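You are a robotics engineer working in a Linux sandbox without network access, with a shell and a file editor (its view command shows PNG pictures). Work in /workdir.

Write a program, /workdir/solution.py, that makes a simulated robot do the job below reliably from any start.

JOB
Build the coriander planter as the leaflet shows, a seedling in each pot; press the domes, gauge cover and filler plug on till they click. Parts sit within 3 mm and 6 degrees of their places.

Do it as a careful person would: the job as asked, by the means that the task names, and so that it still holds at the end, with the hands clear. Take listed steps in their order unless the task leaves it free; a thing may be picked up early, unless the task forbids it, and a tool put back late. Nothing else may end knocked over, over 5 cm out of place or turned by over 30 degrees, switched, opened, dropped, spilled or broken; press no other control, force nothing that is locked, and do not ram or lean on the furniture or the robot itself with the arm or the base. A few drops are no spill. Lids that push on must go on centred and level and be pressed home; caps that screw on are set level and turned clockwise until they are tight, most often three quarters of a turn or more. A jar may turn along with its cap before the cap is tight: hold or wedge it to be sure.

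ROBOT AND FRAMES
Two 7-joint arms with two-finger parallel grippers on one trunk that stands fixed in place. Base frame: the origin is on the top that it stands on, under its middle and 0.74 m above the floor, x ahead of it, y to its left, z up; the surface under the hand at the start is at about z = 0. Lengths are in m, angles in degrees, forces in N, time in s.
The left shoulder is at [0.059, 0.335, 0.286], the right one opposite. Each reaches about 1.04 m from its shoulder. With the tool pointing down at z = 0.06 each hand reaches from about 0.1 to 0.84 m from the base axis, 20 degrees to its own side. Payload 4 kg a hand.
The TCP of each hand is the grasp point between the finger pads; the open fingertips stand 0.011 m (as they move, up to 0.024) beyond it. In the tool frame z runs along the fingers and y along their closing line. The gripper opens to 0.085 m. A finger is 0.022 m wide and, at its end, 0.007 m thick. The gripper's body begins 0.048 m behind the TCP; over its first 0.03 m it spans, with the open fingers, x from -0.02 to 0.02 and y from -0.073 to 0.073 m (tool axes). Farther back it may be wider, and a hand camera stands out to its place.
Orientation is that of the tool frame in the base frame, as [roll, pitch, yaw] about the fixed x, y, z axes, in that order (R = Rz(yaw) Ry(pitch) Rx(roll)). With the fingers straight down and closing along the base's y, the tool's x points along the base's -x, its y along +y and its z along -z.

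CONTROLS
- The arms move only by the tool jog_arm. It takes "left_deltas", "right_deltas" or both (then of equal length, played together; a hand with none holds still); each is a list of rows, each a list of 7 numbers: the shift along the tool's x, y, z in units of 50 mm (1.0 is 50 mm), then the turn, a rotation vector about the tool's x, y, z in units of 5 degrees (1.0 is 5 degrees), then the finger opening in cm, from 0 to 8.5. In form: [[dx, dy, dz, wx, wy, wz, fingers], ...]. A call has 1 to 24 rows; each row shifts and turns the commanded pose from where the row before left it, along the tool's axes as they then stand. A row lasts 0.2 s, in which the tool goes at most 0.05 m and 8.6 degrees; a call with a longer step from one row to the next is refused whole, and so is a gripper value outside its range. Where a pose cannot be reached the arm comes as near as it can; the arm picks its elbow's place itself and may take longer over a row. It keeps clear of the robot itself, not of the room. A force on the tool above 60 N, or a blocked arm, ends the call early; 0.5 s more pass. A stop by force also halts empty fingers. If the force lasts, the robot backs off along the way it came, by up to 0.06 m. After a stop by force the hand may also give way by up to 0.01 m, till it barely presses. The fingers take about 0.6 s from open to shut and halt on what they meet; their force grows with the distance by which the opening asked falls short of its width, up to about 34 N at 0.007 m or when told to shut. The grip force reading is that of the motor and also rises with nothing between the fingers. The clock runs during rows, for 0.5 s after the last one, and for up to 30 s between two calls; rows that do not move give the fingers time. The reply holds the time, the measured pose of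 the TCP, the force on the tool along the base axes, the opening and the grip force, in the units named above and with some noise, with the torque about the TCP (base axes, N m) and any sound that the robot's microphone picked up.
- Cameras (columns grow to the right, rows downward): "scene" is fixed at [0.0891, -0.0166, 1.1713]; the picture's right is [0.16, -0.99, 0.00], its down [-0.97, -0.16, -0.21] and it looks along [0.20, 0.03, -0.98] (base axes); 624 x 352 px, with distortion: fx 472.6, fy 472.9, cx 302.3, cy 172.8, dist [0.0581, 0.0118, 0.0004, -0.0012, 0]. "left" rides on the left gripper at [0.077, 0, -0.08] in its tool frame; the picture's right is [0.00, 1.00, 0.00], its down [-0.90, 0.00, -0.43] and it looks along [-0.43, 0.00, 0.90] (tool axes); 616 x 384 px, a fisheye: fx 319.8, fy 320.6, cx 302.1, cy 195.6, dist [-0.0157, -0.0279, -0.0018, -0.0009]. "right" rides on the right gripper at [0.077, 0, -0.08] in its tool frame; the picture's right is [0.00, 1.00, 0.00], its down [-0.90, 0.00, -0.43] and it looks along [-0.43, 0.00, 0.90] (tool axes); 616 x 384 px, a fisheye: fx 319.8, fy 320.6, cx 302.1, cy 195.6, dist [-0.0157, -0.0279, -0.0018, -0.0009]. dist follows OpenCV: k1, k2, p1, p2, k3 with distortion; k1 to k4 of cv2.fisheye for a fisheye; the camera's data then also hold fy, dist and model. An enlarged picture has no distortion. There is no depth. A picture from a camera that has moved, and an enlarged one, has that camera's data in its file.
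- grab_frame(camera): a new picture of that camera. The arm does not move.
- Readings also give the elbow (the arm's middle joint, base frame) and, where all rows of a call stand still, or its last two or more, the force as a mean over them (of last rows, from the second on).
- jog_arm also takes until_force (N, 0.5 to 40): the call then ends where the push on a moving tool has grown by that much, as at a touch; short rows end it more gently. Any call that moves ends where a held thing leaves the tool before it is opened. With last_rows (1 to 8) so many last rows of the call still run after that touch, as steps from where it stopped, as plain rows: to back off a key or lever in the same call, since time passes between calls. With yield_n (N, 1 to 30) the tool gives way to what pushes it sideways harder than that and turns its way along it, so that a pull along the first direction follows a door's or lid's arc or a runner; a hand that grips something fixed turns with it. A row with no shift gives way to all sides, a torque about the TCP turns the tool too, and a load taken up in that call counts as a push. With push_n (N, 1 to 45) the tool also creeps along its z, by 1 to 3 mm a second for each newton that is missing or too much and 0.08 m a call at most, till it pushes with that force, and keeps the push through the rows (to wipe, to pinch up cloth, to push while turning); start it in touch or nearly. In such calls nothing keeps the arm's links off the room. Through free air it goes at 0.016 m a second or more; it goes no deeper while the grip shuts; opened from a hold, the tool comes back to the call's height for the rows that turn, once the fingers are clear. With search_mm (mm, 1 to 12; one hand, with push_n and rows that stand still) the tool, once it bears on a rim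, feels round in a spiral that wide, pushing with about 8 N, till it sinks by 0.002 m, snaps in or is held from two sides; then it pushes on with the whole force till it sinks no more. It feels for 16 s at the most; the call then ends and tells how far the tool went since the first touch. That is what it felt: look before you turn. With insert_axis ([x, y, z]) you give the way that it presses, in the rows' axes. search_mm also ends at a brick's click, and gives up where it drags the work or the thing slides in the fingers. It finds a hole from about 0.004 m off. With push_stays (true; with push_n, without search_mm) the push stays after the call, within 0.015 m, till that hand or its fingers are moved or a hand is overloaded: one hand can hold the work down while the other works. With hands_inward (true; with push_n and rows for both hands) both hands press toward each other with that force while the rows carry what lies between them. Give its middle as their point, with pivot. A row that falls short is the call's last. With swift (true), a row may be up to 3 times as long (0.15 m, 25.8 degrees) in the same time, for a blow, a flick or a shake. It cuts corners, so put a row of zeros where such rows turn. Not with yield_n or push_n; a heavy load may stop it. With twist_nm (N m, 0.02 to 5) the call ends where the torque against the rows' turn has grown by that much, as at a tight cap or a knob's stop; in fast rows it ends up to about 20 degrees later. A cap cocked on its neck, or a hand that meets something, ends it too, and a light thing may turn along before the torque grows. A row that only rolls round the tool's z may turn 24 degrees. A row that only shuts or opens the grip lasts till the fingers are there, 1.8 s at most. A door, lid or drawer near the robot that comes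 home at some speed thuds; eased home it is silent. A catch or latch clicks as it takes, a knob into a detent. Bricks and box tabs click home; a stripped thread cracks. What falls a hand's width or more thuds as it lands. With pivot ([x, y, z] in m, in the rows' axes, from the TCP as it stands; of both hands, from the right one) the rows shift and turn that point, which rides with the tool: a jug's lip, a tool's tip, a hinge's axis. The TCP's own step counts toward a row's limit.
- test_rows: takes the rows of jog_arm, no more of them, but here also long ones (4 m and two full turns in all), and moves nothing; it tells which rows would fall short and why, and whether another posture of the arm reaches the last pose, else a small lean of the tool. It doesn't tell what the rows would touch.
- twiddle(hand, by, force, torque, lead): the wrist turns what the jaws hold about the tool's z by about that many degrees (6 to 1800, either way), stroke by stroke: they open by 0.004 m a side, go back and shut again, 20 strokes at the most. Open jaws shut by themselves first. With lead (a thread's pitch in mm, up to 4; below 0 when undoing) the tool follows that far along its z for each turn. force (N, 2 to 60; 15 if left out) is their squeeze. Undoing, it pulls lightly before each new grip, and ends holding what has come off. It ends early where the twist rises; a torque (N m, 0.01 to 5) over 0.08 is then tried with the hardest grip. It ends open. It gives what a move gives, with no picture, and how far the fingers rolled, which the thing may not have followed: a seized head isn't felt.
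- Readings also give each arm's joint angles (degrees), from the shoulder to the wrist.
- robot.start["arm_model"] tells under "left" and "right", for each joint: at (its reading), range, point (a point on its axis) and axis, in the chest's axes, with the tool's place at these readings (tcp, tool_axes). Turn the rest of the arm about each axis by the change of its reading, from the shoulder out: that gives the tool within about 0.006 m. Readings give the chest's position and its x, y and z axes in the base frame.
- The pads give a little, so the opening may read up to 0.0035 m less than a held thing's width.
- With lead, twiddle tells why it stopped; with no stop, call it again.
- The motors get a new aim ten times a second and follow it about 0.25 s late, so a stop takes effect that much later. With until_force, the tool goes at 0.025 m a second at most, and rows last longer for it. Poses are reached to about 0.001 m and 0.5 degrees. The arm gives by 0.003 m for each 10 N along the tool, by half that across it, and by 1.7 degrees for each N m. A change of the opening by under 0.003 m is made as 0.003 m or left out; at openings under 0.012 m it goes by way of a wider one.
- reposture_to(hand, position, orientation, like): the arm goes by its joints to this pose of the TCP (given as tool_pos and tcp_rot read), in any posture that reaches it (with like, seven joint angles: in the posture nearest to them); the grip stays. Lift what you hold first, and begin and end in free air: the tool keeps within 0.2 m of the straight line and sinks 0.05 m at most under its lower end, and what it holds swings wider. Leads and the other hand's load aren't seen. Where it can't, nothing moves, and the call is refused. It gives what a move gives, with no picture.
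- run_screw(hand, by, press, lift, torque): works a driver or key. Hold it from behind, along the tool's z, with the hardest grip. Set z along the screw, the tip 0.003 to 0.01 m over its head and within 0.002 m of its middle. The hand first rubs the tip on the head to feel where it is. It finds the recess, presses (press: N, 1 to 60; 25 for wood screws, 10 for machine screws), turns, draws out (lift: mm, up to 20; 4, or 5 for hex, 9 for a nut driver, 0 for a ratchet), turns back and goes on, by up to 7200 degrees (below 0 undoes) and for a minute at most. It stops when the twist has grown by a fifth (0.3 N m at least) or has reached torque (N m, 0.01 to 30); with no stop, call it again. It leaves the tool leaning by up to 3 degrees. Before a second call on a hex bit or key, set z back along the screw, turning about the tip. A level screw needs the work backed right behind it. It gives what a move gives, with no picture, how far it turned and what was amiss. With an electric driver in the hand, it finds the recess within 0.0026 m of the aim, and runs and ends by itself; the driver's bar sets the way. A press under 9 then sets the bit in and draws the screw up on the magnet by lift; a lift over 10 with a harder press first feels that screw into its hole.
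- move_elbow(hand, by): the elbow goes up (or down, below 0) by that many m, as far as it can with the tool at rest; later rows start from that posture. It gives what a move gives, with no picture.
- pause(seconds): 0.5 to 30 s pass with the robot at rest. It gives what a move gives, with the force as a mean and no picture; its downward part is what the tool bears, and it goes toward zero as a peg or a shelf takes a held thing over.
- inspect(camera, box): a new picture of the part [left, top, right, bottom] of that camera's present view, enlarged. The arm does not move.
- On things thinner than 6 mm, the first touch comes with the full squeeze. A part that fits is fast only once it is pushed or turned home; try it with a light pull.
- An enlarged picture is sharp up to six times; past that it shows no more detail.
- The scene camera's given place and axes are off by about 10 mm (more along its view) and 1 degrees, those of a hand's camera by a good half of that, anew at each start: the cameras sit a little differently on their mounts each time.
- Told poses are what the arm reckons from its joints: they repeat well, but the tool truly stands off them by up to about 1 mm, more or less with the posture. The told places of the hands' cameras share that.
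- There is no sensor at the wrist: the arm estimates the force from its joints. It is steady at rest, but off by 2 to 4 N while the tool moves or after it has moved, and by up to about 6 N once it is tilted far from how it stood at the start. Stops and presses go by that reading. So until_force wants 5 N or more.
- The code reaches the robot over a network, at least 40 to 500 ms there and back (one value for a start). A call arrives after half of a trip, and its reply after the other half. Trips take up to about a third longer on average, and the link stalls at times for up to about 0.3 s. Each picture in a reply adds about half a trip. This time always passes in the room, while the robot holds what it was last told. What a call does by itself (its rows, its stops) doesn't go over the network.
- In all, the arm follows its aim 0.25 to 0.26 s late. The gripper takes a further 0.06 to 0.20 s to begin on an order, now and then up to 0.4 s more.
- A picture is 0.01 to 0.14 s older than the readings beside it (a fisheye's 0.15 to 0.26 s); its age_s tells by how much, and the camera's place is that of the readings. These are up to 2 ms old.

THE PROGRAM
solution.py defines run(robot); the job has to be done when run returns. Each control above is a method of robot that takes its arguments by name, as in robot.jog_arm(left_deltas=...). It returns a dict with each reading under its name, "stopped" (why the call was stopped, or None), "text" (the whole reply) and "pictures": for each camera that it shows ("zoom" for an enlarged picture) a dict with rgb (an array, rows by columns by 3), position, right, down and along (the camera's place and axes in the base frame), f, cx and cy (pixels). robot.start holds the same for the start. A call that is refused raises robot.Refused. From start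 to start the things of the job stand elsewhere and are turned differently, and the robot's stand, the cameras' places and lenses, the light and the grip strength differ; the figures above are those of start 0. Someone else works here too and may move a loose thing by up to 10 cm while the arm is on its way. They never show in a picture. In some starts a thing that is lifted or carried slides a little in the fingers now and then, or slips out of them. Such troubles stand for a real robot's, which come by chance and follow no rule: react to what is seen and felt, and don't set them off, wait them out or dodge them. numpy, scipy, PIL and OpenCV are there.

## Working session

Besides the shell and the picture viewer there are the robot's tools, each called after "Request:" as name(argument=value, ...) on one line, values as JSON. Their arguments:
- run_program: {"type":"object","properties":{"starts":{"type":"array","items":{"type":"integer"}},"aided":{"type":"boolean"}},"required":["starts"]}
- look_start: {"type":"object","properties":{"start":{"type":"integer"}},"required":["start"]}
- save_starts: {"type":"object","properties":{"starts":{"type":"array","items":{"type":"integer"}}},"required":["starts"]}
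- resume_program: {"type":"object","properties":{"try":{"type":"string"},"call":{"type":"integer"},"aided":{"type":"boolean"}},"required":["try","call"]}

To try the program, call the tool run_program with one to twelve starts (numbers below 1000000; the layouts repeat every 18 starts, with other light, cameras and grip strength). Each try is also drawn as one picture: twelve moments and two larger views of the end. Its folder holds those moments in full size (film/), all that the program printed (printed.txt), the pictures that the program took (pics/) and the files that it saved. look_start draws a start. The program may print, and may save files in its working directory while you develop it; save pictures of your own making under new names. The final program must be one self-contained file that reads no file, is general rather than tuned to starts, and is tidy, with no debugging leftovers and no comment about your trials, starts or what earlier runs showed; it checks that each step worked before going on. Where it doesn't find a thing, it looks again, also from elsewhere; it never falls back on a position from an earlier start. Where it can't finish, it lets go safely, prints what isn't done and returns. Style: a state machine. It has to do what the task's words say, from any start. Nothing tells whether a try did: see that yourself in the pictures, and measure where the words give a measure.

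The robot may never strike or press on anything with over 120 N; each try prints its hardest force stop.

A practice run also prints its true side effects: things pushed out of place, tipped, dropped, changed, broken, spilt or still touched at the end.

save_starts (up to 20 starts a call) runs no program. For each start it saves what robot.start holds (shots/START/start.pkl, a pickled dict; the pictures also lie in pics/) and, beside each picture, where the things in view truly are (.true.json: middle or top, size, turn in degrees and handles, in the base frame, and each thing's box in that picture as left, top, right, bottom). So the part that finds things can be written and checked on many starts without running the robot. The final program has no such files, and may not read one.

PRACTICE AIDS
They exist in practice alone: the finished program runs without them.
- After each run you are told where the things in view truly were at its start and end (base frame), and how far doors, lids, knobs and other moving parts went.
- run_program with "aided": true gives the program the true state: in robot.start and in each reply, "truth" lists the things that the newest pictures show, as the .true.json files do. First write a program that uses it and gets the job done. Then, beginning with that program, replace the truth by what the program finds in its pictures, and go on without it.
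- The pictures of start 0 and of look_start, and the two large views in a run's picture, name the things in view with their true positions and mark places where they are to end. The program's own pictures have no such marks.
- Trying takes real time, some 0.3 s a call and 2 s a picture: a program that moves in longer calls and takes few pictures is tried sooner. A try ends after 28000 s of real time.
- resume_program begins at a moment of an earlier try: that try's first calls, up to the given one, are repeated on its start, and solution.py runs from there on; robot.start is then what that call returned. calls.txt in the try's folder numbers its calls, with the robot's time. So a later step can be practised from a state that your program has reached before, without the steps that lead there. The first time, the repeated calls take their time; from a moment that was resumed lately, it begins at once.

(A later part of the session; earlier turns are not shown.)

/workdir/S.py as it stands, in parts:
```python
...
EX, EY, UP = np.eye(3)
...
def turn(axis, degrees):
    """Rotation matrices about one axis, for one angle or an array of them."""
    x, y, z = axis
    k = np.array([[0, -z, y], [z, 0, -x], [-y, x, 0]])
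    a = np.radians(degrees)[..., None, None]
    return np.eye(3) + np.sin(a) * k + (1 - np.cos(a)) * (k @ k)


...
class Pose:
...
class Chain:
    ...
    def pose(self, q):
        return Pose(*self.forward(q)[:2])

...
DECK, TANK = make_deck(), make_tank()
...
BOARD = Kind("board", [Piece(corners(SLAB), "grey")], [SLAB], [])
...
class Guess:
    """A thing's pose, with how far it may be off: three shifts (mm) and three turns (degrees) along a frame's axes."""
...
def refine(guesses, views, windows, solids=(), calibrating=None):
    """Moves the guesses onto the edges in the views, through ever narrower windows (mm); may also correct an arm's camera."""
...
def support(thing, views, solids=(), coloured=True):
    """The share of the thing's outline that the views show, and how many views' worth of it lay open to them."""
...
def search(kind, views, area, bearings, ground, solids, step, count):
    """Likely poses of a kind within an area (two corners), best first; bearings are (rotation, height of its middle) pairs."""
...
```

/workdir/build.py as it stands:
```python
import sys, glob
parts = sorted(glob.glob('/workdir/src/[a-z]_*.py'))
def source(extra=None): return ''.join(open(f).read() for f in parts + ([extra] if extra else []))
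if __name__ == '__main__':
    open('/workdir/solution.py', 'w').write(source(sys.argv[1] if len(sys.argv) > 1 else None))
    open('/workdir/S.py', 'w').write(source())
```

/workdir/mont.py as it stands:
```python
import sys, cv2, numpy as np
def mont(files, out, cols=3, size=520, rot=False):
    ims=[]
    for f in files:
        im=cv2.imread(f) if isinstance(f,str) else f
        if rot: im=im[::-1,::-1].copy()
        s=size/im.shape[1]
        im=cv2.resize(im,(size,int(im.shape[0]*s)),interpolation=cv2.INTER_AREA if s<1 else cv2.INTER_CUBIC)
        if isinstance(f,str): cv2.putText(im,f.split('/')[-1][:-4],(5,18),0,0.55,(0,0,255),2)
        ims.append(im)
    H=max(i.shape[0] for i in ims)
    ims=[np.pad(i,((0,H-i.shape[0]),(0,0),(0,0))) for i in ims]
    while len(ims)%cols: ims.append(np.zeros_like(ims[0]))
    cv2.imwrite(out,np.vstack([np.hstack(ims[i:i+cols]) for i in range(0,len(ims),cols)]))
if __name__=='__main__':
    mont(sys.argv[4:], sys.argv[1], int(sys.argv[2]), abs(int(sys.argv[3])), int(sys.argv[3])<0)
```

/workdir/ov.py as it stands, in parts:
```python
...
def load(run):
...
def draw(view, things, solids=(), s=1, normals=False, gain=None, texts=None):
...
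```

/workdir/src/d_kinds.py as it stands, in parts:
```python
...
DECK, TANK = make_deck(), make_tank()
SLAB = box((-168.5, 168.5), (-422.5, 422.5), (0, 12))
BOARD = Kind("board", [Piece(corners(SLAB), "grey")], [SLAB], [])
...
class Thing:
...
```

Request:
run_program(starts=[6,7,8,9,10,11,12,13,14,15,16,17])

```text
start 6: the program ran to its end; ended at 80 s after 43 calls; force stops 0; side effects: none; picture: runs/009_start6/film.png
truly, at the start (base frame, m): planter deck middle [0.455, -0.085, 0.028], turned -90.0 degrees; clay wick middle [0.171, -0.438, 0.018], turned -39.0 degrees; plant pot middle [0.27, 0.169, 0.038], turned -66.0 degrees; coriander seedling middle [0.142, 0.26, 0.018], turned -54.0 degrees; clay wick middle [0.549, -0.319, 0.018], turned 83.0 degrees; plant pot middle [0.476, 0.263, 0.038], turned -92.0 degrees; coriander seedling middle [0.449, 0.405, 0.018], turned -7.0 degrees; clay wick middle [0.221, -0.467, 0.03], turned 90.0 degrees; plant pot middle [0.156, -0.076, 0.023], turned -47.0 degrees; coriander seedling middle [0.261, 0.397, 0.018], turned -2.0 degrees; clay wick middle [0.233, -0.279, 0.03], turned -50.0 degrees; plant pot middle [0.486, 0.154, 0.038], turned -90.0 degrees; coriander seedling middle [0.387, 0.351, 0.047], turned -154.0 degrees; gauge float middle [0.27, -0.47, 0.067], turned -90.0 degrees; plant dome middle [0.096, -0.14, 0.026], turned 14.0 degrees; plant dome middle [0.305, -0.297, 0.038], turned -5.0 degrees
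truly, at the end (base frame, m): planter deck middle [0.455, -0.085, 0.028], turned -90.0 degrees; clay wick middle [0.171, -0.438, 0.018], turned -39.0 degrees; plant pot middle [0.27, 0.169, 0.038], turned -66.0 degrees; coriander seedling middle [0.142, 0.26, 0.018], turned -54.0 degrees; clay wick middle [0.549, -0.319, 0.018], turned 83.0 degrees; plant pot middle [0.476, 0.263, 0.038], turned -92.0 degrees; coriander seedling middle [0.449, 0.405, 0.018], turned -7.0 degrees; clay wick middle [0.221, -0.467, 0.03], turned 90.0 degrees; plant pot middle [0.156, -0.076, 0.023], turned -47.0 degrees; coriander seedling middle [0.261, 0.397, 0.018], turned -2.0 degrees; clay wick middle [0.233, -0.279, 0.03], turned -50.0 degrees; plant pot middle [0.486, 0.154, 0.038], turned -90.0 degrees; coriander seedling middle [0.387, 0.351, 0.047], turned -154.0 degrees; gauge float middle [0.27, -0.47, 0.067], turned -90.0 degrees; plant dome middle [0.096, -0.14, 0.026], turned 14.0 degrees; plant dome middle [0.305, -0.297, 0.038], turned -5.0 degrees
19 78.8

start 7: the program ran to its end; ended at 67 s after 42 calls; force stops 0; side effects: none; picture: runs/009_start7/film.png
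truly, at the start (base frame, m): planter deck middle [0.424, -0.056, 0.028], turned 87.0 degrees; clay wick middle [0.261, -0.323, 0.03], turned 64.0 degrees; plant pot middle [0.226, 0.23, 0.038], turned -150.0 degrees; coriander seedling middle [0.354, 0.321, 0.059], turned 3.0 degrees; clay wick middle [0.509, -0.402, 0.03], turned 17.0 degrees; plant pot middle [0.293, 0.153, 0.038], turned -2.0 degrees; coriander seedling middle [0.46, 0.324, 0.059], turned -172.0 degrees; clay wick middle [0.303, -0.52, 0.018], turned 56.0 degrees; plant pot middle [0.289, 0.33, 0.038], turned 3.0 degrees; coriander seedling middle [0.405, 0.166, 0.059], turned -87.0 degrees; clay wick middle [0.499, -0.26, 0.03], turned 39.0 degrees; plant pot middle [0.418, 0.24, 0.038], turned -10.0 degrees; coriander seedling middle [0.515, 0.24, 0.059], turned 89.0 degrees; gauge float middle [0.27, -0.47, 0.067], turned -90.0 degrees; plant dome middle [0.145, -0.409, 0.026], turned 130.0 degrees; plant dome middle [0.318, -0.335, 0.051], turned -90.0 degrees
truly, at the end (base frame, m): planter deck middle [0.424, -0.056, 0.028], turned 87.0 degrees; clay wick middle [0.261, -0.323, 0.03], turned 64.0 degrees; plant pot middle [0.226, 0.23, 0.038], turned -150.0 degrees; coriander seedling middle [0.354, 0.321, 0.059], turned 3.0 degrees; clay wick middle [0.509, -0.402, 0.03], turned 17.0 degrees; plant pot middle [0.293, 0.153, 0.038], turned -2.0 degrees; coriander seedling middle [0.46, 0.324, 0.059], turned -172.0 degrees; clay wick middle [0.303, -0.52, 0.018], turned 56.0 degrees; plant pot middle [0.289, 0.33, 0.038], turned 3.0 degrees; coriander seedling middle [0.405, 0.166, 0.059], turned -87.0 degrees; clay wick middle [0.499, -0.26, 0.03], turned 39.0 degrees; plant pot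 middle [0.418, 0.24, 0.038], turned -10.0 degrees; coriander seedling middle [0.515, 0.24, 0.059], turned 89.0 degrees; gauge float middle [0.27, -0.47, 0.067], turned -90.0 degrees; plant dome middle [0.145, -0.409, 0.026], turned 130.0 degrees; plant dome middle [0.318, -0.335, 0.051], turned -90.0 degrees
setback the right arm finds no clear way bow: [0.197, -0.4269, 0.6719]
right joints allow a turn about the tool's z of: [360.0, -90.0]
chest position: [-0.0001, -0.0001, 0.2858]
chest axes: [[1.0, 0.0, 0.0], [0.0, 1.0, 0.0], [0.0, 0.0, 1.0]]
18 67.0

start 8: the program ran to its end; ended at 63 s after 40 calls; force stops 0; side effects: none; picture: runs/009_start8/film.png
truly, at the start (base frame, m): planter deck middle [0.405, -0.085, 0.028], turned -90.0 degrees; clay wick middle [0.128, -0.229, 0.018], turned -110.0 degrees; plant pot middle [0.149, 0.184, 0.038], turned 47.0 degrees; coriander seedling middle [0.216, 0.351, 0.047], turned 169.0 degrees; clay wick middle [0.319, -0.131, 0.03], turned 134.0 degrees; plant pot middle [0.081, -0.033, 0.023], turned -89.0 degrees; coriander seedling middle [0.246, 0.21, 0.059], turned 78.0 degrees; clay wick middle [0.359, -0.495, 0.03], turned -106.0 degrees; plant pot middle [0.343, 0.258, 0.038], turned -2.0 degrees; coriander seedling middle [0.392, 0.4, 0.018], turned -1.0 degrees; clay wick middle [0.154, -0.325, 0.03], turned 92.0 degrees; plant pot middle [0.473, 0.185, 0.038], turned -84.0 degrees; coriander seedling middle [0.311, 0.332, 0.059], turned 9.0 degrees; gauge float middle [0.22, -0.47, 0.067], turned -90.0 degrees; plant dome middle [0.277, -0.482, 0.038], turned -39.0 degrees; plant dome middle [0.216, -0.319, 0.038], turned 157.0 degrees
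truly, at the end (base frame, m): planter deck middle [0.405, -0.085, 0.028], turned -90.0 degrees; clay wick middle [0.128, -0.229, 0.018], turned -110.0 degrees; plant pot middle [0.149, 0.184, 0.038], turned 47.0 degrees; coriander seedling middle [0.216, 0.351, 0.047], turned 169.0 degrees; clay wick middle [0.319, -0.131, 0.03], turned 134.0 degrees; plant pot middle [0.081, -0.033, 0.023], turned -89.0 degrees; coriander seedling middle [0.246, 0.21, 0.059], turned 78.0 degrees; clay wick middle [0.359, -0.495, 0.03], turned -106.0 degrees; plant pot middle [0.343, 0.258, 0.038], turned -2.0 degrees; coriander seedling middle [0.392, 0.4, 0.018], turned -1.0 degrees; clay wick middle [0.154, -0.325, 0.03], turned 92.0 degrees; plant pot middle [0.473, 0.185, 0.038], turned -84.0 degrees; coriander seedling middle [0.311, 0.332, 0.059], turned 9.0 degrees; gauge float middle [0.22, -0.47, 0.067], turned -90.0 degrees; plant dome middle [0.277, -0.482, 0.038], turned -39.0 degrees; plant dome middle [0.216, -0.319, 0.038], turned 157.0 degrees
setback the right arm finds no clear way elbow: [0.2241, -0.2301, 0.6611]
right joints allow a turn about the tool's z of: [280.0, -110.0]
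chest position: [-0.0, 0.0001, 0.2859]
chest axes: [[1.0, 0.0, 0.0], [0.0, 1.0, 0.0], [0.0, 0.0, 1.0]]
18 62.8

start 9: the program ran to its end; ended at 71 s after 42 calls; force stops 0; side effects: none; picture: runs/009_start9/film.png
truly, at the start (base frame, m): planter deck middle [0.455, 0.015, 0.028], turned -90.0 degrees; clay wick middle [0.252, -0.182, 0.03], turned -103.0 degrees; plant pot middle [0.195, 0.234, 0.038], turned 27.0 degrees; coriander seedling middle [0.278, 0.363, 0.059], turned -26.0 degrees; clay wick middle [0.216, -0.261, 0.03], turned -4.0 degrees; plant pot middle [0.335, 0.484, 0.023], turned 140.0 degrees; coriander seedling middle [0.398, 0.371, 0.059], turned -103.0 degrees; clay wick middle [0.36, -0.412, 0.018], turned 101.0 degrees; plant pot middle [0.408, 0.263, 0.038], turned -60.0 degrees; coriander seedling middle [0.246, 0.431, 0.059], turned -97.0 degrees; clay wick middle [0.544, -0.374, 0.018], turned -22.0 degrees; plant pot middle [0.493, 0.497, 0.023], turned -173.0 degrees; coriander seedling middle [0.325, 0.262, 0.059], turned 63.0 degrees; gauge float middle [0.27, -0.37, 0.067], turned -90.0 degrees; plant dome middle [0.2, -0.379, 0.038], turned 12.0 degrees; plant dome middle [0.109, 0.007, 0.026], turned -26.0 degrees
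truly, at the end (base frame, m): planter deck middle [0.455, 0.015, 0.028], turned -90.0 degrees; clay wick middle [0.252, -0.182, 0.03], turned -103.0 degrees; plant pot middle [0.195, 0.234, 0.038], turned 27.0 degrees; coriander seedling middle [0.278, 0.363, 0.059], turned -26.0 degrees; clay wick middle [0.216, -0.261, 0.03], turned -4.0 degrees; plant pot middle [0.335, 0.484, 0.023], turned 140.0 degrees; coriander seedling middle [0.398, 0.371, 0.059], turned -103.0 degrees; clay wick middle [0.36, -0.412, 0.018], turned 101.0 degrees; plant pot middle [0.408, 0.263, 0.038], turned -60.0 degrees; coriander seedling middle [0.246, 0.431, 0.059], turned -97.0 degrees; clay wick middle [0.544, -0.374, 0.018], turned -22.0 degrees; plant pot middle [0.493, 0.497, 0.023], turned -173.0 degrees; coriander seedling middle [0.325, 0.262, 0.059], turned 63.0 degrees; gauge float middle [0.27, -0.37, 0.067], turned -90.0 degrees; plant dome middle [0.2, -0.379, 0.038], turned 12.0 degrees; plant dome middle [0.109, 0.007, 0.026], turned -26.0 degrees
setback the right arm finds no clear way ow: [0.1889, -0.458, 0.6649]
right joints allow a turn about the tool's z of: [360.0, -90.0]
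chest position: [-0.0, -0.0, 0.2857]
chest axes: [[1.0, -0.0001, 0.0], [0.0001, 1.0, 0.0], [0.0, 0.0, 1.0]]
18 70.4

start 10: the program crashed; ended at 0 s after 0 calls; force stops 0; side effects: none; picture: runs/009_start10/film.png
truly, at the start (base frame, m): planter deck middle [0.401, -0.059, 0.028], turned 81.0 degrees; clay wick middle [0.34, -0.282, 0.03], turned 141.0 degrees; plant pot middle [0.081, 0.082, 0.023], turned 84.0 degrees; coriander seedling middle [0.07, 0.249, 0.018], turned 73.0 degrees; clay wick middle [0.228, -0.392, 0.03], turned 115.0 degrees; plant pot middle [0.251, 0.227, 0.038], turned 85.0 degrees; coriander seedling middle [0.313, 0.317, 0.059], turned -179.0 degrees; clay wick middle [0.498, -0.492, 0.018], turned 12.0 degrees; plant pot middle [0.226, 0.141, 0.038], turned -26.0 degrees; coriander seedling middle [0.391, 0.354, 0.047], turned -81.0 degrees; clay wick middle [0.151, -0.468, 0.03], turned 92.0 degrees; plant pot middle [0.442, 0.199, 0.038], turned 27.0 degrees; coriander seedling middle [0.152, 0.176, 0.059], turned -94.0 degrees; gauge float middle [0.22, -0.47, 0.067], turned -90.0 degrees; plant dome middle [0.308, -0.606, 0.026], turned -101.0 degrees; plant dome middle [0.007, -0.159, 0.026], turned -178.0 degrees
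truly, at the end (base frame, m): planter deck middle [0.401, -0.059, 0.028], turned 81.0 degrees; clay wick middle [0.34, -0.282, 0.03], turned 141.0 degrees; plant pot middle [0.081, 0.082, 0.023], turned 84.0 degrees; coriander seedling middle [0.07, 0.249, 0.018], turned 73.0 degrees; clay wick middle [0.228, -0.392, 0.03], turned 115.0 degrees; plant pot middle [0.251, 0.227, 0.038], turned 85.0 degrees; coriander seedling middle [0.313, 0.317, 0.059], turned -179.0 degrees; clay wick middle [0.498, -0.492, 0.018], turned 12.0 degrees; plant pot middle [0.226, 0.141, 0.038], turned -26.0 degrees; coriander seedling middle [0.391, 0.354, 0.047], turned -81.0 degrees; clay wick middle [0.151, -0.468, 0.03], turned 92.0 degrees; plant pot middle [0.442, 0.199, 0.038], turned 27.0 degrees; coriander seedling middle [0.152, 0.176, 0.059], turned -94.0 degrees; gauge float middle [0.22, -0.47, 0.067], turned -90.0 degrees; plant dome middle [0.308, -0.606, 0.026], turned -101.0 degrees; plant dome middle [0.007, -0.159, 0.026], turned -178.0 degrees
Traceback (most recent call last):
  File "solution.py", line 959, in run
    arm.other.park()
    ~~~~~~~~~~~~~~^^
  File "solution.py", line 915, in park
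    self.go_to_any(self.parking())
    ~~~~~~~~~~~~~~^^^^^^^^^^^^^^^^
  File "solution.py", line 903, in go_to_any
    raise Setback(f"the {self.hand} arm finds no clear way")
<run_path>.Setback: the right arm finds no clear way

start 11: the program ran to its end; ended at 63 s after 40 calls; force stops 0; side effects: none; picture: runs/009_start11/film.png
truly, at the start (base frame, m): planter deck middle [0.467, 0.035, 0.028], turned 96.0 degrees; clay wick middle [0.52, -0.309, 0.03], turned -78.0 degrees; plant pot middle [0.147, 0.197, 0.023], turned 34.0 degrees; coriander seedling middle [0.124, 0.242, 0.018], turned 100.0 degrees; clay wick middle [0.433, -0.401, 0.03], turned -36.0 degrees; plant pot middle [0.278, 0.284, 0.038], turned -29.0 degrees; coriander seedling middle [0.335, 0.408, 0.059], turned 54.0 degrees; clay wick middle [0.182, -0.391, 0.018], turned 178.0 degrees; plant pot middle [0.401, 0.275, 0.038], turned -90.0 degrees; coriander seedling middle [0.268, 0.416, 0.059], turned 130.0 degrees; clay wick middle [0.232, -0.382, 0.03], turned 59.0 degrees; plant pot middle [0.516, 0.429, 0.038], turned 5.0 degrees; coriander seedling middle [0.451, 0.401, 0.059], turned -95.0 degrees; gauge float middle [0.27, -0.37, 0.067], turned -90.0 degrees; plant dome middle [0.195, -0.283, 0.038], turned -12.0 degrees; plant dome middle [0.656, -0.329, 0.026], turned 23.0 degrees
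truly, at the end (base frame, m): planter deck middle [0.467, 0.035, 0.028], turned 96.0 degrees; clay wick middle [0.52, -0.309, 0.03], turned -78.0 degrees; plant pot middle [0.147, 0.197, 0.023], turned 34.0 degrees; coriander seedling middle [0.124, 0.242, 0.018], turned 100.0 degrees; clay wick middle [0.433, -0.401, 0.03], turned -36.0 degrees; plant pot middle [0.278, 0.284, 0.038], turned -29.0 degrees; coriander seedling middle [0.335, 0.408, 0.059], turned 54.0 degrees; clay wick middle [0.182, -0.391, 0.018], turned 178.0 degrees; plant pot middle [0.401, 0.275, 0.038], turned -90.0 degrees; coriander seedling middle [0.268, 0.416, 0.059], turned 130.0 degrees; clay wick middle [0.232, -0.382, 0.03], turned 59.0 degrees; plant pot middle [0.516, 0.429, 0.038], turned 5.0 degrees; coriander seedling middle [0.451, 0.401, 0.059], turned -95.0 degrees; gauge float middle [0.27, -0.37, 0.067], turned -90.0 degrees; plant dome middle [0.195, -0.283, 0.038], turned -12.0 degrees; plant dome middle [0.656, -0.329, 0.026], turned 23.0 degrees
setback the right arm finds no clear way _elbow: [0.2059, -0.4082, 0.6729]
right joints allow a turn about the tool's z of: [360.0, -30.0]
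chest position: [0.0001, -0.0, 0.2857]
chest axes: [[1.0, 0.0, 0.0], [0.0, 1.0, 0.0], [0.0, 0.0, 1.0]]
18 63.3

start 12: the program ran to its end; ended at 58 s after 38 calls; force stops 0; side effects: none; picture: runs/009_start12/film.png
truly, at the start (base frame, m): planter deck middle [0.437, 0.045, 0.028], turned 84.0 degrees; clay wick middle [0.401, -0.31, 0.03], turned 138.0 degrees; plant pot middle [0.138, 0.304, 0.023], turned 114.0 degrees; coriander seedling middle [0.474, 0.288, 0.059], turned 13.0 degrees; clay wick middle [0.223, -0.377, 0.03], turned -140.0 degrees; plant pot middle [0.134, 0.196, 0.023], turned -88.0 degrees; coriander seedling middle [0.397, 0.451, 0.047], turned -85.0 degrees; clay wick middle [0.206, -0.309, 0.03], turned 47.0 degrees; plant pot middle [0.313, 0.258, 0.038], turned 52.0 degrees; coriander seedling middle [0.401, 0.37, 0.059], turned -90.0 degrees; clay wick middle [0.289, -0.335, 0.03], turned 108.0 degrees; plant pot middle [0.314, 0.402, 0.038], turned 106.0 degrees; coriander seedling middle [0.598, 0.326, 0.018], turned 68.0 degrees; gauge float middle [0.27, -0.37, 0.067], turned -90.0 degrees; plant dome middle [0.199, -0.247, 0.038], turned 46.0 degrees; plant dome middle [0.394, -0.238, 0.038], turned 80.0 degrees
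truly, at the end (base frame, m): planter deck middle [0.437, 0.045, 0.028], turned 84.0 degrees; clay wick middle [0.401, -0.31, 0.03], turned 138.0 degrees; plant pot middle [0.138, 0.304, 0.023], turned 114.0 degrees; coriander seedling middle [0.474, 0.288, 0.059], turned 13.0 degrees; clay wick middle [0.223, -0.377, 0.03], turned -140.0 degrees; plant pot middle [0.134, 0.196, 0.023], turned -88.0 degrees; coriander seedling middle [0.397, 0.451, 0.047], turned -85.0 degrees; clay wick middle [0.206, -0.309, 0.03], turned 47.0 degrees; plant pot middle [0.313, 0.258, 0.038], turned 52.0 degrees; coriander seedling middle [0.401, 0.37, 0.059], turned -90.0 degrees; clay wick middle [0.289, -0.335, 0.03], turned 108.0 degrees; plant pot middle [0.314, 0.402, 0.038], turned 106.0 degrees; coriander seedling middle [0.598, 0.326, 0.018], turned 68.0 degrees; gauge float middle [0.27, -0.37, 0.067], turned -90.0 degrees; plant dome middle [0.199, -0.247, 0.038], turned 46.0 degrees; plant dome middle [0.394, -0.238, 0.038], turned 80.0 degrees
setback the right arm finds no clear way [0.228, -0.4091, 0.6631]
right joints allow a turn about the tool's z of: [360.0, -70.0]
chest position: [0.0001, 0.0001, 0.2857]
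chest axes: [[1.0, -0.0001, 0.0], [0.0001, 1.0, 0.0], [0.0, 0.0, 1.0]]
18 58.1

start 13: the program crashed; ended at 0 s after 0 calls; force stops 0; side effects: none; picture: runs/009_start13/film.png
truly, at the start (base frame, m): planter deck middle [0.455, -0.135, 0.028], turned -90.0 degrees; clay wick middle [0.54, -0.378, 0.018], turned 128.0 degrees; plant pot middle [0.131, 0.06, 0.023], turned -95.0 degrees; coriander seedling middle [0.112, 0.194, 0.018], turned -88.0 degrees; clay wick middle [0.418, -0.457, 0.03], turned -107.0 degrees; plant pot middle [0.25, 0.262, 0.038], turned -23.0 degrees; coriander seedling middle [0.549, 0.238, 0.047], turned -84.0 degrees; clay wick middle [0.464, -0.333, 0.03], turned 176.0 degrees; plant pot middle [0.437, 0.323, 0.023], turned -40.0 degrees; coriander seedling middle [0.496, 0.358, 0.018], turned -178.0 degrees; clay wick middle [0.526, -0.428, 0.03], turned 148.0 degrees; plant pot middle [0.484, 0.125, 0.038], turned -90.0 degrees; coriander seedling middle [0.179, 0.302, 0.047], turned 101.0 degrees; gauge float middle [0.27, -0.52, 0.067], turned -90.0 degrees; plant dome middle [0.097, -0.128, 0.026], turned 160.0 degrees; plant dome middle [0.32, -0.404, 0.038], turned -14.0 degrees
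truly, at the end (base frame, m): planter deck middle [0.455, -0.135, 0.028], turned -90.0 degrees; clay wick middle [0.54, -0.378, 0.018], turned 128.0 degrees; plant pot middle [0.131, 0.06, 0.023], turned -95.0 degrees; coriander seedling middle [0.112, 0.194, 0.018], turned -88.0 degrees; clay wick middle [0.418, -0.457, 0.03], turned -107.0 degrees; plant pot middle [0.25, 0.262, 0.038], turned -23.0 degrees; coriander seedling middle [0.549, 0.238, 0.047], turned -84.0 degrees; clay wick middle [0.464, -0.333, 0.03], turned 176.0 degrees; plant pot middle [0.437, 0.323, 0.023], turned -40.0 degrees; coriander seedling middle [0.496, 0.358, 0.018], turned -178.0 degrees; clay wick middle [0.526, -0.428, 0.03], turned 148.0 degrees; plant pot middle [0.484, 0.125, 0.038], turned -90.0 degrees; coriander seedling middle [0.179, 0.302, 0.047], turned 101.0 degrees; gauge float middle [0.27, -0.52, 0.067], turned -90.0 degrees; plant dome middle [0.097, -0.128, 0.026], turned 160.0 degrees; plant dome middle [0.32, -0.404, 0.038], turned -14.0 degrees
Traceback (most recent call last):
  File "solution.py", line 959, in run
    arm.other.park()
    ~~~~~~~~~~~~~~^^
  File "solution.py", line 915, in park
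    self.go_to_any(self.parking())
    ~~~~~~~~~~~~~~^^^^^^^^^^^^^^^^
  File "solution.py", line 903, in go_to_any
    raise Setback(f"the {self.hand} arm finds no clear way")
<run_path>.Setback: the right arm finds no clear way

start 14: the program ran to its end; ended at 79 s after 44 calls; force stops 0; side effects: none; picture: runs/009_start14/film.png
truly, at the start (base frame, m): planter deck middle [0.455, 0.015, 0.028], turned -90.0 degrees; clay wick middle [0.392, -0.225, 0.03], turned 143.0 degrees; plant pot middle [0.134, 0.392, 0.023], turned -90.0 degrees; coriander seedling middle [0.503, 0.264, 0.059], turned 77.0 degrees; clay wick middle [0.17, -0.052, 0.018], turned -107.0 degrees; plant pot middle [0.194, 0.256, 0.038], turned -118.0 degrees; coriander seedling middle [0.445, 0.224, 0.059], turned 10.0 degrees; clay wick middle [0.158, -0.163, 0.006], turned 85.0 degrees; plant pot middle [0.524, 0.396, 0.038], turned 100.0 degrees; coriander seedling middle [0.404, 0.452, 0.047], turned -77.0 degrees; clay wick middle [0.381, -0.383, 0.03], turned -39.0 degrees; plant pot middle [0.399, 0.365, 0.038], turned 74.0 degrees; coriander seedling middle [0.341, 0.233, 0.059], turned -87.0 degrees; gauge float middle [0.27, -0.37, 0.067], turned -90.0 degrees; plant dome middle [0.165, -0.402, 0.033], turned 96.0 degrees; plant dome middle [0.174, -0.235, 0.034], turned -95.0 degrees
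truly, at the end (base frame, m): planter deck middle [0.455, 0.015, 0.028], turned -90.0 degrees; clay wick middle [0.392, -0.225, 0.03], turned 143.0 degrees; plant pot middle [0.134, 0.392, 0.023], turned -90.0 degrees; coriander seedling middle [0.503, 0.264, 0.059], turned 77.0 degrees; clay wick middle [0.17, -0.052, 0.018], turned -107.0 degrees; plant pot middle [0.194, 0.256, 0.038], turned -118.0 degrees; coriander seedling middle [0.445, 0.224, 0.059], turned 10.0 degrees; clay wick middle [0.158, -0.163, 0.006], turned 85.0 degrees; plant pot middle [0.524, 0.396, 0.038], turned 100.0 degrees; coriander seedling middle [0.404, 0.452, 0.047], turned -77.0 degrees; clay wick middle [0.381, -0.383, 0.03], turned -39.0 degrees; plant pot middle [0.399, 0.365, 0.038], turned 74.0 degrees; coriander seedling middle [0.341, 0.233, 0.059], turned -87.0 degrees; gauge float middle [0.27, -0.37, 0.067], turned -90.0 degrees; plant dome middle [0.165, -0.402, 0.033], turned 96.0 degrees; plant dome middle [0.174, -0.235, 0.034], turned -95.0 degrees
19 78.7

start 15: the program ran to its end; ended at 62 s after 38 calls; force stops 0; side effects: none; picture: runs/009_start15/film.png
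truly, at the start (base frame, m): planter deck middle [0.455, -0.085, 0.028], turned -90.0 degrees; clay wick middle [0.235, -0.291, 0.03], turned -172.0 degrees; plant pot middle [0.195, 0.152, 0.038], turned -83.0 degrees; coriander seedling middle [0.12, 0.034, 0.018], turned -93.0 degrees; clay wick middle [0.317, -0.28, 0.03], turned 180.0 degrees; plant pot middle [0.214, 0.333, 0.038], turned -65.0 degrees; coriander seedling middle [0.25, 0.219, 0.059], turned 118.0 degrees; clay wick middle [0.285, -0.424, 0.03], turned 41.0 degrees; plant pot middle [0.429, 0.167, 0.038], turned -74.0 degrees; coriander seedling middle [0.51, 0.35, 0.047], turned -95.0 degrees; clay wick middle [0.451, -0.306, 0.03], turned 114.0 degrees; plant pot middle [0.298, 0.393, 0.023], turned 47.0 degrees; coriander seedling middle [0.442, 0.255, 0.059], turned -31.0 degrees; gauge float middle [0.27, -0.47, 0.067], turned -90.0 degrees; plant dome middle [0.231, -0.354, 0.038], turned -52.0 degrees; plant dome middle [0.318, -0.335, 0.051], turned -90.0 degrees
truly, at the end (base frame, m): planter deck middle [0.455, -0.085, 0.028], turned -90.0 degrees; clay wick middle [0.235, -0.291, 0.03], turned -172.0 degrees; plant pot middle [0.195, 0.152, 0.038], turned -83.0 degrees; coriander seedling middle [0.12, 0.034, 0.018], turned -93.0 degrees; clay wick middle [0.317, -0.28, 0.03], turned 180.0 degrees; plant pot middle [0.214, 0.333, 0.038], turned -65.0 degrees; coriander seedling middle [0.25, 0.219, 0.059], turned 118.0 degrees; clay wick middle [0.285, -0.424, 0.03], turned 41.0 degrees; plant pot middle [0.429, 0.167, 0.038], turned -74.0 degrees; coriander seedling middle [0.51, 0.35, 0.047], turned -95.0 degrees; clay wick middle [0.451, -0.306, 0.03], turned 114.0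 degrees; plant pot middle [0.298, 0.393, 0.023], turned 47.0 degrees; coriander seedling middle [0.442, 0.255, 0.059], turned -31.0 degrees; gauge float middle [0.27, -0.47, 0.067], turned -90.0 degrees; plant dome middle [0.231, -0.354, 0.038], turned -52.0 degrees; plant dome middle [0.318, -0.335, 0.051], turned -90.0 degrees
setback the right arm finds no clear way lbow: [0.2301, -0.411, 0.6621]
right joints allow a turn about the tool's z of: [360.0, -70.0]
chest position: [0.0, 0.0, 0.2859]
chest axes: [[1.0, -0.0001, 0.0], [0.0001, 1.0, 0.0], [0.0, 0.0, 1.0]]
18 61.7

start 16: the program ran to its end; ended at 74 s after 44 calls; force stops 0; side effects: none; picture: runs/009_start16/film.png
truly, at the start (base frame, m): planter deck middle [0.455, 0.015, 0.028], turned -90.0 degrees; clay wick middle [0.346, -0.418, 0.018], turned -180.0 degrees; plant pot middle [0.129, 0.265, 0.023], turned 62.0 degrees; coriander seedling middle [0.195, 0.129, 0.059], turned 102.0 degrees; clay wick middle [0.206, -0.344, 0.03], turned -130.0 degrees; plant pot middle [0.318, 0.275, 0.038], turned -90.0 degrees; coriander seedling middle [0.505, 0.347, 0.059], turned -1.0 degrees; clay wick middle [0.353, -0.319, 0.03], turned 172.0 degrees; plant pot middle [0.488, 0.256, 0.038], turned -89.0 degrees; coriander seedling middle [0.265, 0.497, 0.018], turned -173.0 degrees; clay wick middle [0.452, -0.185, 0.03], turned -29.0 degrees; plant pot middle [0.39, 0.364, 0.038], turned -178.0 degrees; coriander seedling middle [0.124, 0.417, 0.018], turned 87.0 degrees; gauge float middle [0.27, -0.37, 0.067], turned -90.0 degrees; plant dome middle [0.515, -0.527, 0.026], turned 129.0 degrees; plant dome middle [0.07, -0.233, 0.026], turned 172.0 degrees
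truly, at the end (base frame, m): planter deck middle [0.455, 0.015, 0.028], turned -90.0 degrees; clay wick middle [0.346, -0.418, 0.018], turned -180.0 degrees; plant pot middle [0.129, 0.265, 0.023], turned 62.0 degrees; coriander seedling middle [0.195, 0.129, 0.059], turned 102.0 degrees; clay wick middle [0.206, -0.344, 0.03], turned -130.0 degrees; plant pot middle [0.318, 0.275, 0.038], turned -90.0 degrees; coriander seedling middle [0.505, 0.347, 0.059], turned -1.0 degrees; clay wick middle [0.353, -0.319, 0.03], turned 172.0 degrees; plant pot middle [0.488, 0.256, 0.038], turned -89.0 degrees; coriander seedling middle [0.265, 0.497, 0.018], turned -173.0 degrees; clay wick middle [0.452, -0.185, 0.03], turned -29.0 degrees; plant pot middle [0.39, 0.364, 0.038], turned -178.0 degrees; coriander seedling middle [0.124, 0.417, 0.018], turned 87.0 degrees; gauge float middle [0.27, -0.37, 0.067], turned -90.0 degrees; plant dome middle [0.515, -0.527, 0.026], turned 129.0 degrees; plant dome middle [0.07, -0.233, 0.026], turned 172.0 degrees
19 74.0

start 17: the program ran to its end; ended at 83 s after 44 calls; force stops 0; side effects: none; picture: runs/009_start17/film.png
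truly, at the start (base frame, m): planter deck middle [0.455, 0.015, 0.028], turned -90.0 degrees; clay wick middle [0.504, -0.3, 0.03], turned -154.0 degrees; plant pot middle [0.263, 0.253, 0.038], turned 158.0 degrees; coriander seedling middle [0.171, 0.247, 0.047], turned 77.0 degrees; clay wick middle [0.174, -0.31, 0.018], turned 138.0 degrees; plant pot middle [0.499, 0.479, 0.023], turned 5.0 degrees; coriander seedling middle [0.318, 0.433, 0.059], turned 127.0 degrees; clay wick middle [0.331, -0.437, 0.006], turned 9.0 degrees; plant pot middle [0.373, 0.294, 0.038], turned -30.0 degrees; coriander seedling middle [0.416, 0.503, 0.018], turned 177.0 degrees; clay wick middle [0.493, -0.397, 0.03], turned 3.0 degrees; plant pot middle [0.496, 0.234, 0.038], turned -104.0 degrees; coriander seedling middle [0.226, 0.374, 0.059], turned -110.0 degrees; gauge float middle [0.27, -0.37, 0.067], turned -90.0 degrees; plant dome middle [0.188, -0.253, 0.038], turned 57.0 degrees; plant dome middle [0.37, -0.241, 0.038], turned -152.0 degrees
truly, at the end (base frame, m): planter deck middle [0.455, 0.015, 0.028], turned -90.0 degrees; clay wick middle [0.504, -0.3, 0.03], turned -154.0 degrees; plant pot middle [0.263, 0.253, 0.038], turned 158.0 degrees; coriander seedling middle [0.171, 0.247, 0.047], turned 77.0 degrees; clay wick middle [0.174, -0.31, 0.018], turned 138.0 degrees; plant pot middle [0.499, 0.479, 0.023], turned 5.0 degrees; coriander seedling middle [0.318, 0.433, 0.059], turned 127.0 degrees; clay wick middle [0.331, -0.437, 0.006], turned 9.0 degrees; plant pot middle [0.373, 0.294, 0.038], turned -30.0 degrees; coriander seedling middle [0.416, 0.503, 0.018], turned 177.0 degrees; clay wick middle [0.493, -0.397, 0.03], turned 3.0 degrees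; plant pot middle [0.496, 0.234, 0.038], turned -104.0 degrees; coriander seedling middle [0.226, 0.374, 0.059], turned -110.0 degrees; gauge float middle [0.27, -0.37, 0.067], turned -90.0 degrees; plant dome middle [0.188, -0.253, 0.038], turned 57.0 degrees; plant dome middle [0.37, -0.241, 0.038], turned -152.0 degrees
19 82.5
```

```bash
cd /workdir && cat > t3.py <<'E'
from ov import *
import sys
def fixtures(scene, arms, views):
    out = []
    for kind, z, yaws in ((BOARD,0,range(-6,7,2)),(TANK,0.012,range(0,360,6)),(DECK,0.012,range(0,360,6))):
        f = search(kind, views, ((0.15,-0.3),(0.6,0.3)), [(turn(UP,a),kind.height/2) for a in yaws], lambda s: z, [], 0.01, 3)
        out.append(f[0][1])
    res = {}
    for h,a in arms.items():
        own = [v for v in views if v.arm is a]
        th = refine([Guess(t,t.pose,(20,20,0.5,0.1,0.1,5)) for t in out], own, (20,12,7,4,2,1.5,1.5), calibrating=a)
        res[h] = th
    return res
if __name__=='__main__':
  for run in sorted(glob.glob('runs/00[89]_*/survey.pkl')):
    run = run.split('/')[1]
    scene, arms, views, robot = load(run); t=time.time()
    res = fixtures(scene, arms, views)
    for h,a in arms.items():
        own = [v for v in views if v.arm is a]
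        print(run, h[0], (a.correction[:3]*1000).round(1), np.degrees(a.correction[3:]).round(2), *[f"{(t.pose.p*1000).round(1)} {np.degrees(np.arctan2(t.pose.R[1,0],t.pose.R[0,0])):.1f} s{support(t,own)[0]:.2f}" for t in res[h]])
    pickle.dump(({h:a.correction for h,a in arms.items()}, {h:[(t.pose.p,t.pose.R) for t in res[h]] for h in res}), open(f'tmp/{run}_cal.pkl','wb'))
  print(time.time()-t)
E
export OMP_NUM_THREADS=1 OPENBLAS_NUM_THREADS=1; python3 t3.py
```

```text
008_start0 l [-9.  -3.8  0.2] [0.13 0.1  0.05] [358.6   9.8  -0. ] -0.3 s0.71 [288.4   8.2  12.1] 89.8 s0.50 [437.8  46.5  11.9] 97.5 s0.85
008_start0 r [-4.3  0.7  0.7] [0.05 0.35 0.04] [359.   18.9  -0. ] 0.3 s0.56 [288.5  15.7  12. ] 90.1 s0.41 [437.7  48.5  12. ] 97.9 s0.77
008_start1 l [ 7.2 -3.2 -1.4] [ 0.02 -0.3   0.7 ] [357.5   9.9   0. ] -0.3 s0.64 [287.2  13.4  12. ] -90.3 s0.62 [415.9  59.9  12. ] -89.8 s0.83
008_start1 r [ 1.8 -0.5  6.3] [ 0.17 -0.6   0.14] [ 3.607e+02  1.780e+01 -1.000e-01] -0.1 s0.57 [291.3  15.   12. ] -90.1 s0.51 [417.9  62.4  12.1] -89.4 s0.56
008_start2 l [ 6.3 -2.6  6. ] [-0.25  0.05  0.82] [308.1 -40.4  -0. ] -0.4 s0.69 [238.2 -36.5  12.1] -90.1 s0.61 [402.7 -36.9  11.9] -90.4 s0.82
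008_start2 r [ 0.9 -0.4  1.9] [ 0.24  0.7  -0.23] [307.8 -30.5  -0. ] 0.2 s0.46 [239.1 -33.   11.9] -90.0 s0.60 [405.  -33.2  12.1] -89.9 s0.81
008_start3 l [-1.9 -2.2  3. ] [-0.17 -0.04  0.01] [ 3.594e+02  1.160e+01 -1.000e-01] -0.0 s0.78 [289.7  11.8  12.1] 90.0 s0.50 [454.5  15.5  12. ] -90.1 s0.86
008_start3 r [ 0.3 -0.9  2. ] [-0.63 -0.41 -0.51] [359.1  18.3  -0. ] 0.0 s0.72 [288.9  14.6  12.1] 90.0 s0.41 [454.1  13.4  12. ] -90.0 s0.78
008_start4 l [ 0.9  0.6 -6.5] [-0.29 -0.12  0.02] [357.6 -90.1  -0. ] -0.2 s0.71 [288.2 -94.1  12.1] 90.1 s0.49 [452.6 -85.5  11.9] -90.3 s0.84
008_start4 r [-0.1 -0.1 -4.4] [0.62 0.17 0.12] [360.8 -79.9  -0. ] -0.1 s0.65 [290.2 -83.4  12. ] 89.9 s0.42 [455.6 -82.9  12. ] -90.1 s0.83
008_start5 l [-1.8  0.3 -5. ] [0.07 0.45 0.64] [ 3.586e+02  9.400e+00 -1.000e-01] -0.2 s0.71 [288.4  13.   12.1] -90.1 s0.61 [453.6  13.2  12. ] -90.2 s0.83
008_start5 r [ 0.6 -0.5  8.9] [0.16 0.01 0.23] [359.9  20.9  -0. ] -0.1 s0.63 [289.1  17.7  12. ] -90.1 s0.59 [454.5  17.   12. ] -90.0 s0.81
009_start11 l [-0.7 -0.4 -0.3] [-0.17 -0.16 -0.32] [ 3.608e+02  1.240e+01 -1.000e-01] 0.0 s0.48 [290.3  15.5  12.1] -90.0 s0.57 [467.6  35.6  12.3] 96.2 s0.83
009_start11 r [ 2.7 -4.8 -3.9] [ 0.16  0.11 -0.12] [ 3.593e+02  1.830e+01 -1.000e-01] 0.2 s0.49 [289.4  15.2  12. ] -89.9 s0.57 [466.8  35.3  12.2] 96.4 s0.82
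009_start12 l [3.8 2.5 8.6] [-0.04  0.17 -0.47] [358.6  10.8   0. ] -0.1 s0.63 [289.2  14.9  12. ] -90.1 s0.58 [436.2  45.1  12.2] 84.2 s0.84
009_start12 r [-3.1 -4.2  1.8] [ 0.17  0.03 -0.2 ] [ 3.596e+02  1.840e+01 -3.000e-01] -0.0 s0.67 [289.7  15.   12.2] -90.0 s0.59 [437.1  45.1  12.4] 84.3 s0.80
009_start14 l [ 0.8 -2.6  7.7] [-0.69  0.19 -0.33] [ 3.611e+02  1.180e+01 -2.000e-01] 0.1 s0.55 [290.4  15.3  12.2] 90.1 s0.42 [455.8  15.8  12. ] -89.9 s0.84
009_start14 r [-5.4  1.6 -9.5] [-0.56  0.37 -0.82] [ 3.605e+02  1.910e+01 -1.000e-01] -0.0 s0.63 [290.3  16.1  12.1] 90.0 s0.40 [455.4  15.6  12.2] -90.0 s0.82
009_start15 l [ 0.2 -3.6  3.6] [-0.81  0.05  0.43] [359.9 -88.7   0. ] 0.1 s0.62 [290.3 -84.2  12.1] -89.8 s0.52 [455.  -83.7  12. ] -89.9 s0.85
009_start15 r [0.5 2.7 3.6] [-0.05  0.01 -0.04] [ 3.592e+02 -8.110e+01 -1.000e-01] -0.0 s0.73 [289.3 -84.6  12.3] -90.0 s0.59 [454.3 -84.6  11.9] -90.0 s0.86
009_start16 l [-2.6 -0.7  3.5] [ 0.42 -0.23 -0.48] [ 3.604e+02  1.400e+01 -1.000e-01] 0.2 s0.46 [290.1  13.1  12.1] 90.7 s0.38 [455.3  15.5  12.1] -89.7 s0.78
009_start16 r [ 2.6  2.7 -2.6] [-0.51 -0.15  0.14] [359.9  18.6  -0. ] -0.0 s0.64 [289.6  16.6  12. ] 89.9 s0.41 [455.   15.3  12.1] -90.1 s0.76
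009_start17 l [8.4 0.6 5. ] [ 0.07 -0.04 -0.03] [ 3.603e+02  1.180e+01 -1.000e-01] 0.0 s0.68 [290.1  15.   12.2] -90.0 s0.63 [455.2  15.   12.1] -90.0 s0.85
009_start17 r [-1.2 -2.6  5.8] [-0.2   0.35  0.04] [359.8  19.    0. ] 0.1 s0.54 [289.4  15.3  12.2] -89.9 s0.53 [454.7  15.   12. ] -90.0 s0.74
009_start6 l [ 2.5 -4.7  4.2] [-0.77  0.6   0.16] [ 3.604e+02 -9.010e+01 -1.000e-01] 0.0 s0.70 [290.3 -86.   12.2] -89.9 s0.57 [455.3 -85.5  12. ] -90.0 s0.87
009_start6 r [ 3.   1.7 -0.1] [ 0.02  0.06 -0.32] [ 3.593e+02 -8.110e+01 -2.000e-01] -0.0 s0.70 [289.2 -84.8  12.1] -89.9 s0.55 [454.4 -84.8  12. ] -89.9 s0.86
009_start7 l [-4.5 -1.5  1.9] [-0.39  0.37 -0.35] [ 3.607e+02 -8.890e+01 -1.000e-01] 0.2 s0.56 [290.8 -84.3  12.2] -89.8 s0.52 [424.8 -54.5  12.1] 87.4 s0.84
009_start7 r [ 1.8 -4.   9.1] [ 0.35 -0.52  0.66] [ 3.601e+02 -8.050e+01 -3.000e-01] 0.0 s0.66 [289.9 -84.1  12.2] -90.0 s0.56 [424.2 -55.4  12.2] 87.3 s0.85
009_start8 l [-0.3  4.2 -6.6] [ 0.45  0.05 -0.21] [310.2 -90.5   0. ] 0.1 s0.59 [239.7 -85.9  12.2] -90.1 s0.56 [404.9 -85.3  11.7] -90.0 s0.87
009_start8 r [ 2.7 -0.4 -3.4] [-0.36 -0.1   0.28] [ 3.097e+02 -8.140e+01  1.000e-01] 0.2 s0.50 [239.1 -84.5  12. ] -90.1 s0.59 [404.4 -84.8  11.9] -90.0 s0.81
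009_start9 l [-4.6  2.4 -1.8] [-0.82  0.11  0.34] [ 3.594e+02  1.240e+01 -1.000e-01] 0.1 s0.54 [290.9   9.4  11.8] 90.2 s0.35 [454.4  16.2  12.5] -89.8 s0.77
009_start9 r [ 5.6 -0.3 10.1] [-0.1  -0.12 -0.05] [360.9  19.    0. ] 0.1 s0.53 [290.4  12.5  12. ] 89.8 s0.41 [455.7  15.3  12. ] -90.1 s0.76
23.551485538482666
```

```bash
cd /workdir && sed -i 's/SLAB = box((-168.5, 168.5), (-422.5, 422.5), (0, 12))/SLAB = box((-170, 170), (-420, 420), (0, 12))/' src/d_kinds.py && python3 build.py && cat > t4.py <<'E'
from ov import *
run='009_start17'
scene, arms, views, robot = load(run)
cor, poses = pickle.load(open(f'tmp/{run}_cal.pkl','rb'))
for h in arms: arms[h].correction = cor[h]
th = [Thing(k,Pose(*p)) for k,p in zip((BOARD,TANK,DECK),poses['left'])]
ims=[]
for v in views[4:7:2]:
    ims.append(draw(v, th[1:], s=2))
cv2.imwrite('tmp/m.png', np.hstack([i[:900,100:1132] for i in ims]))
E
python3 t4.py
```

```text
(no output)
```

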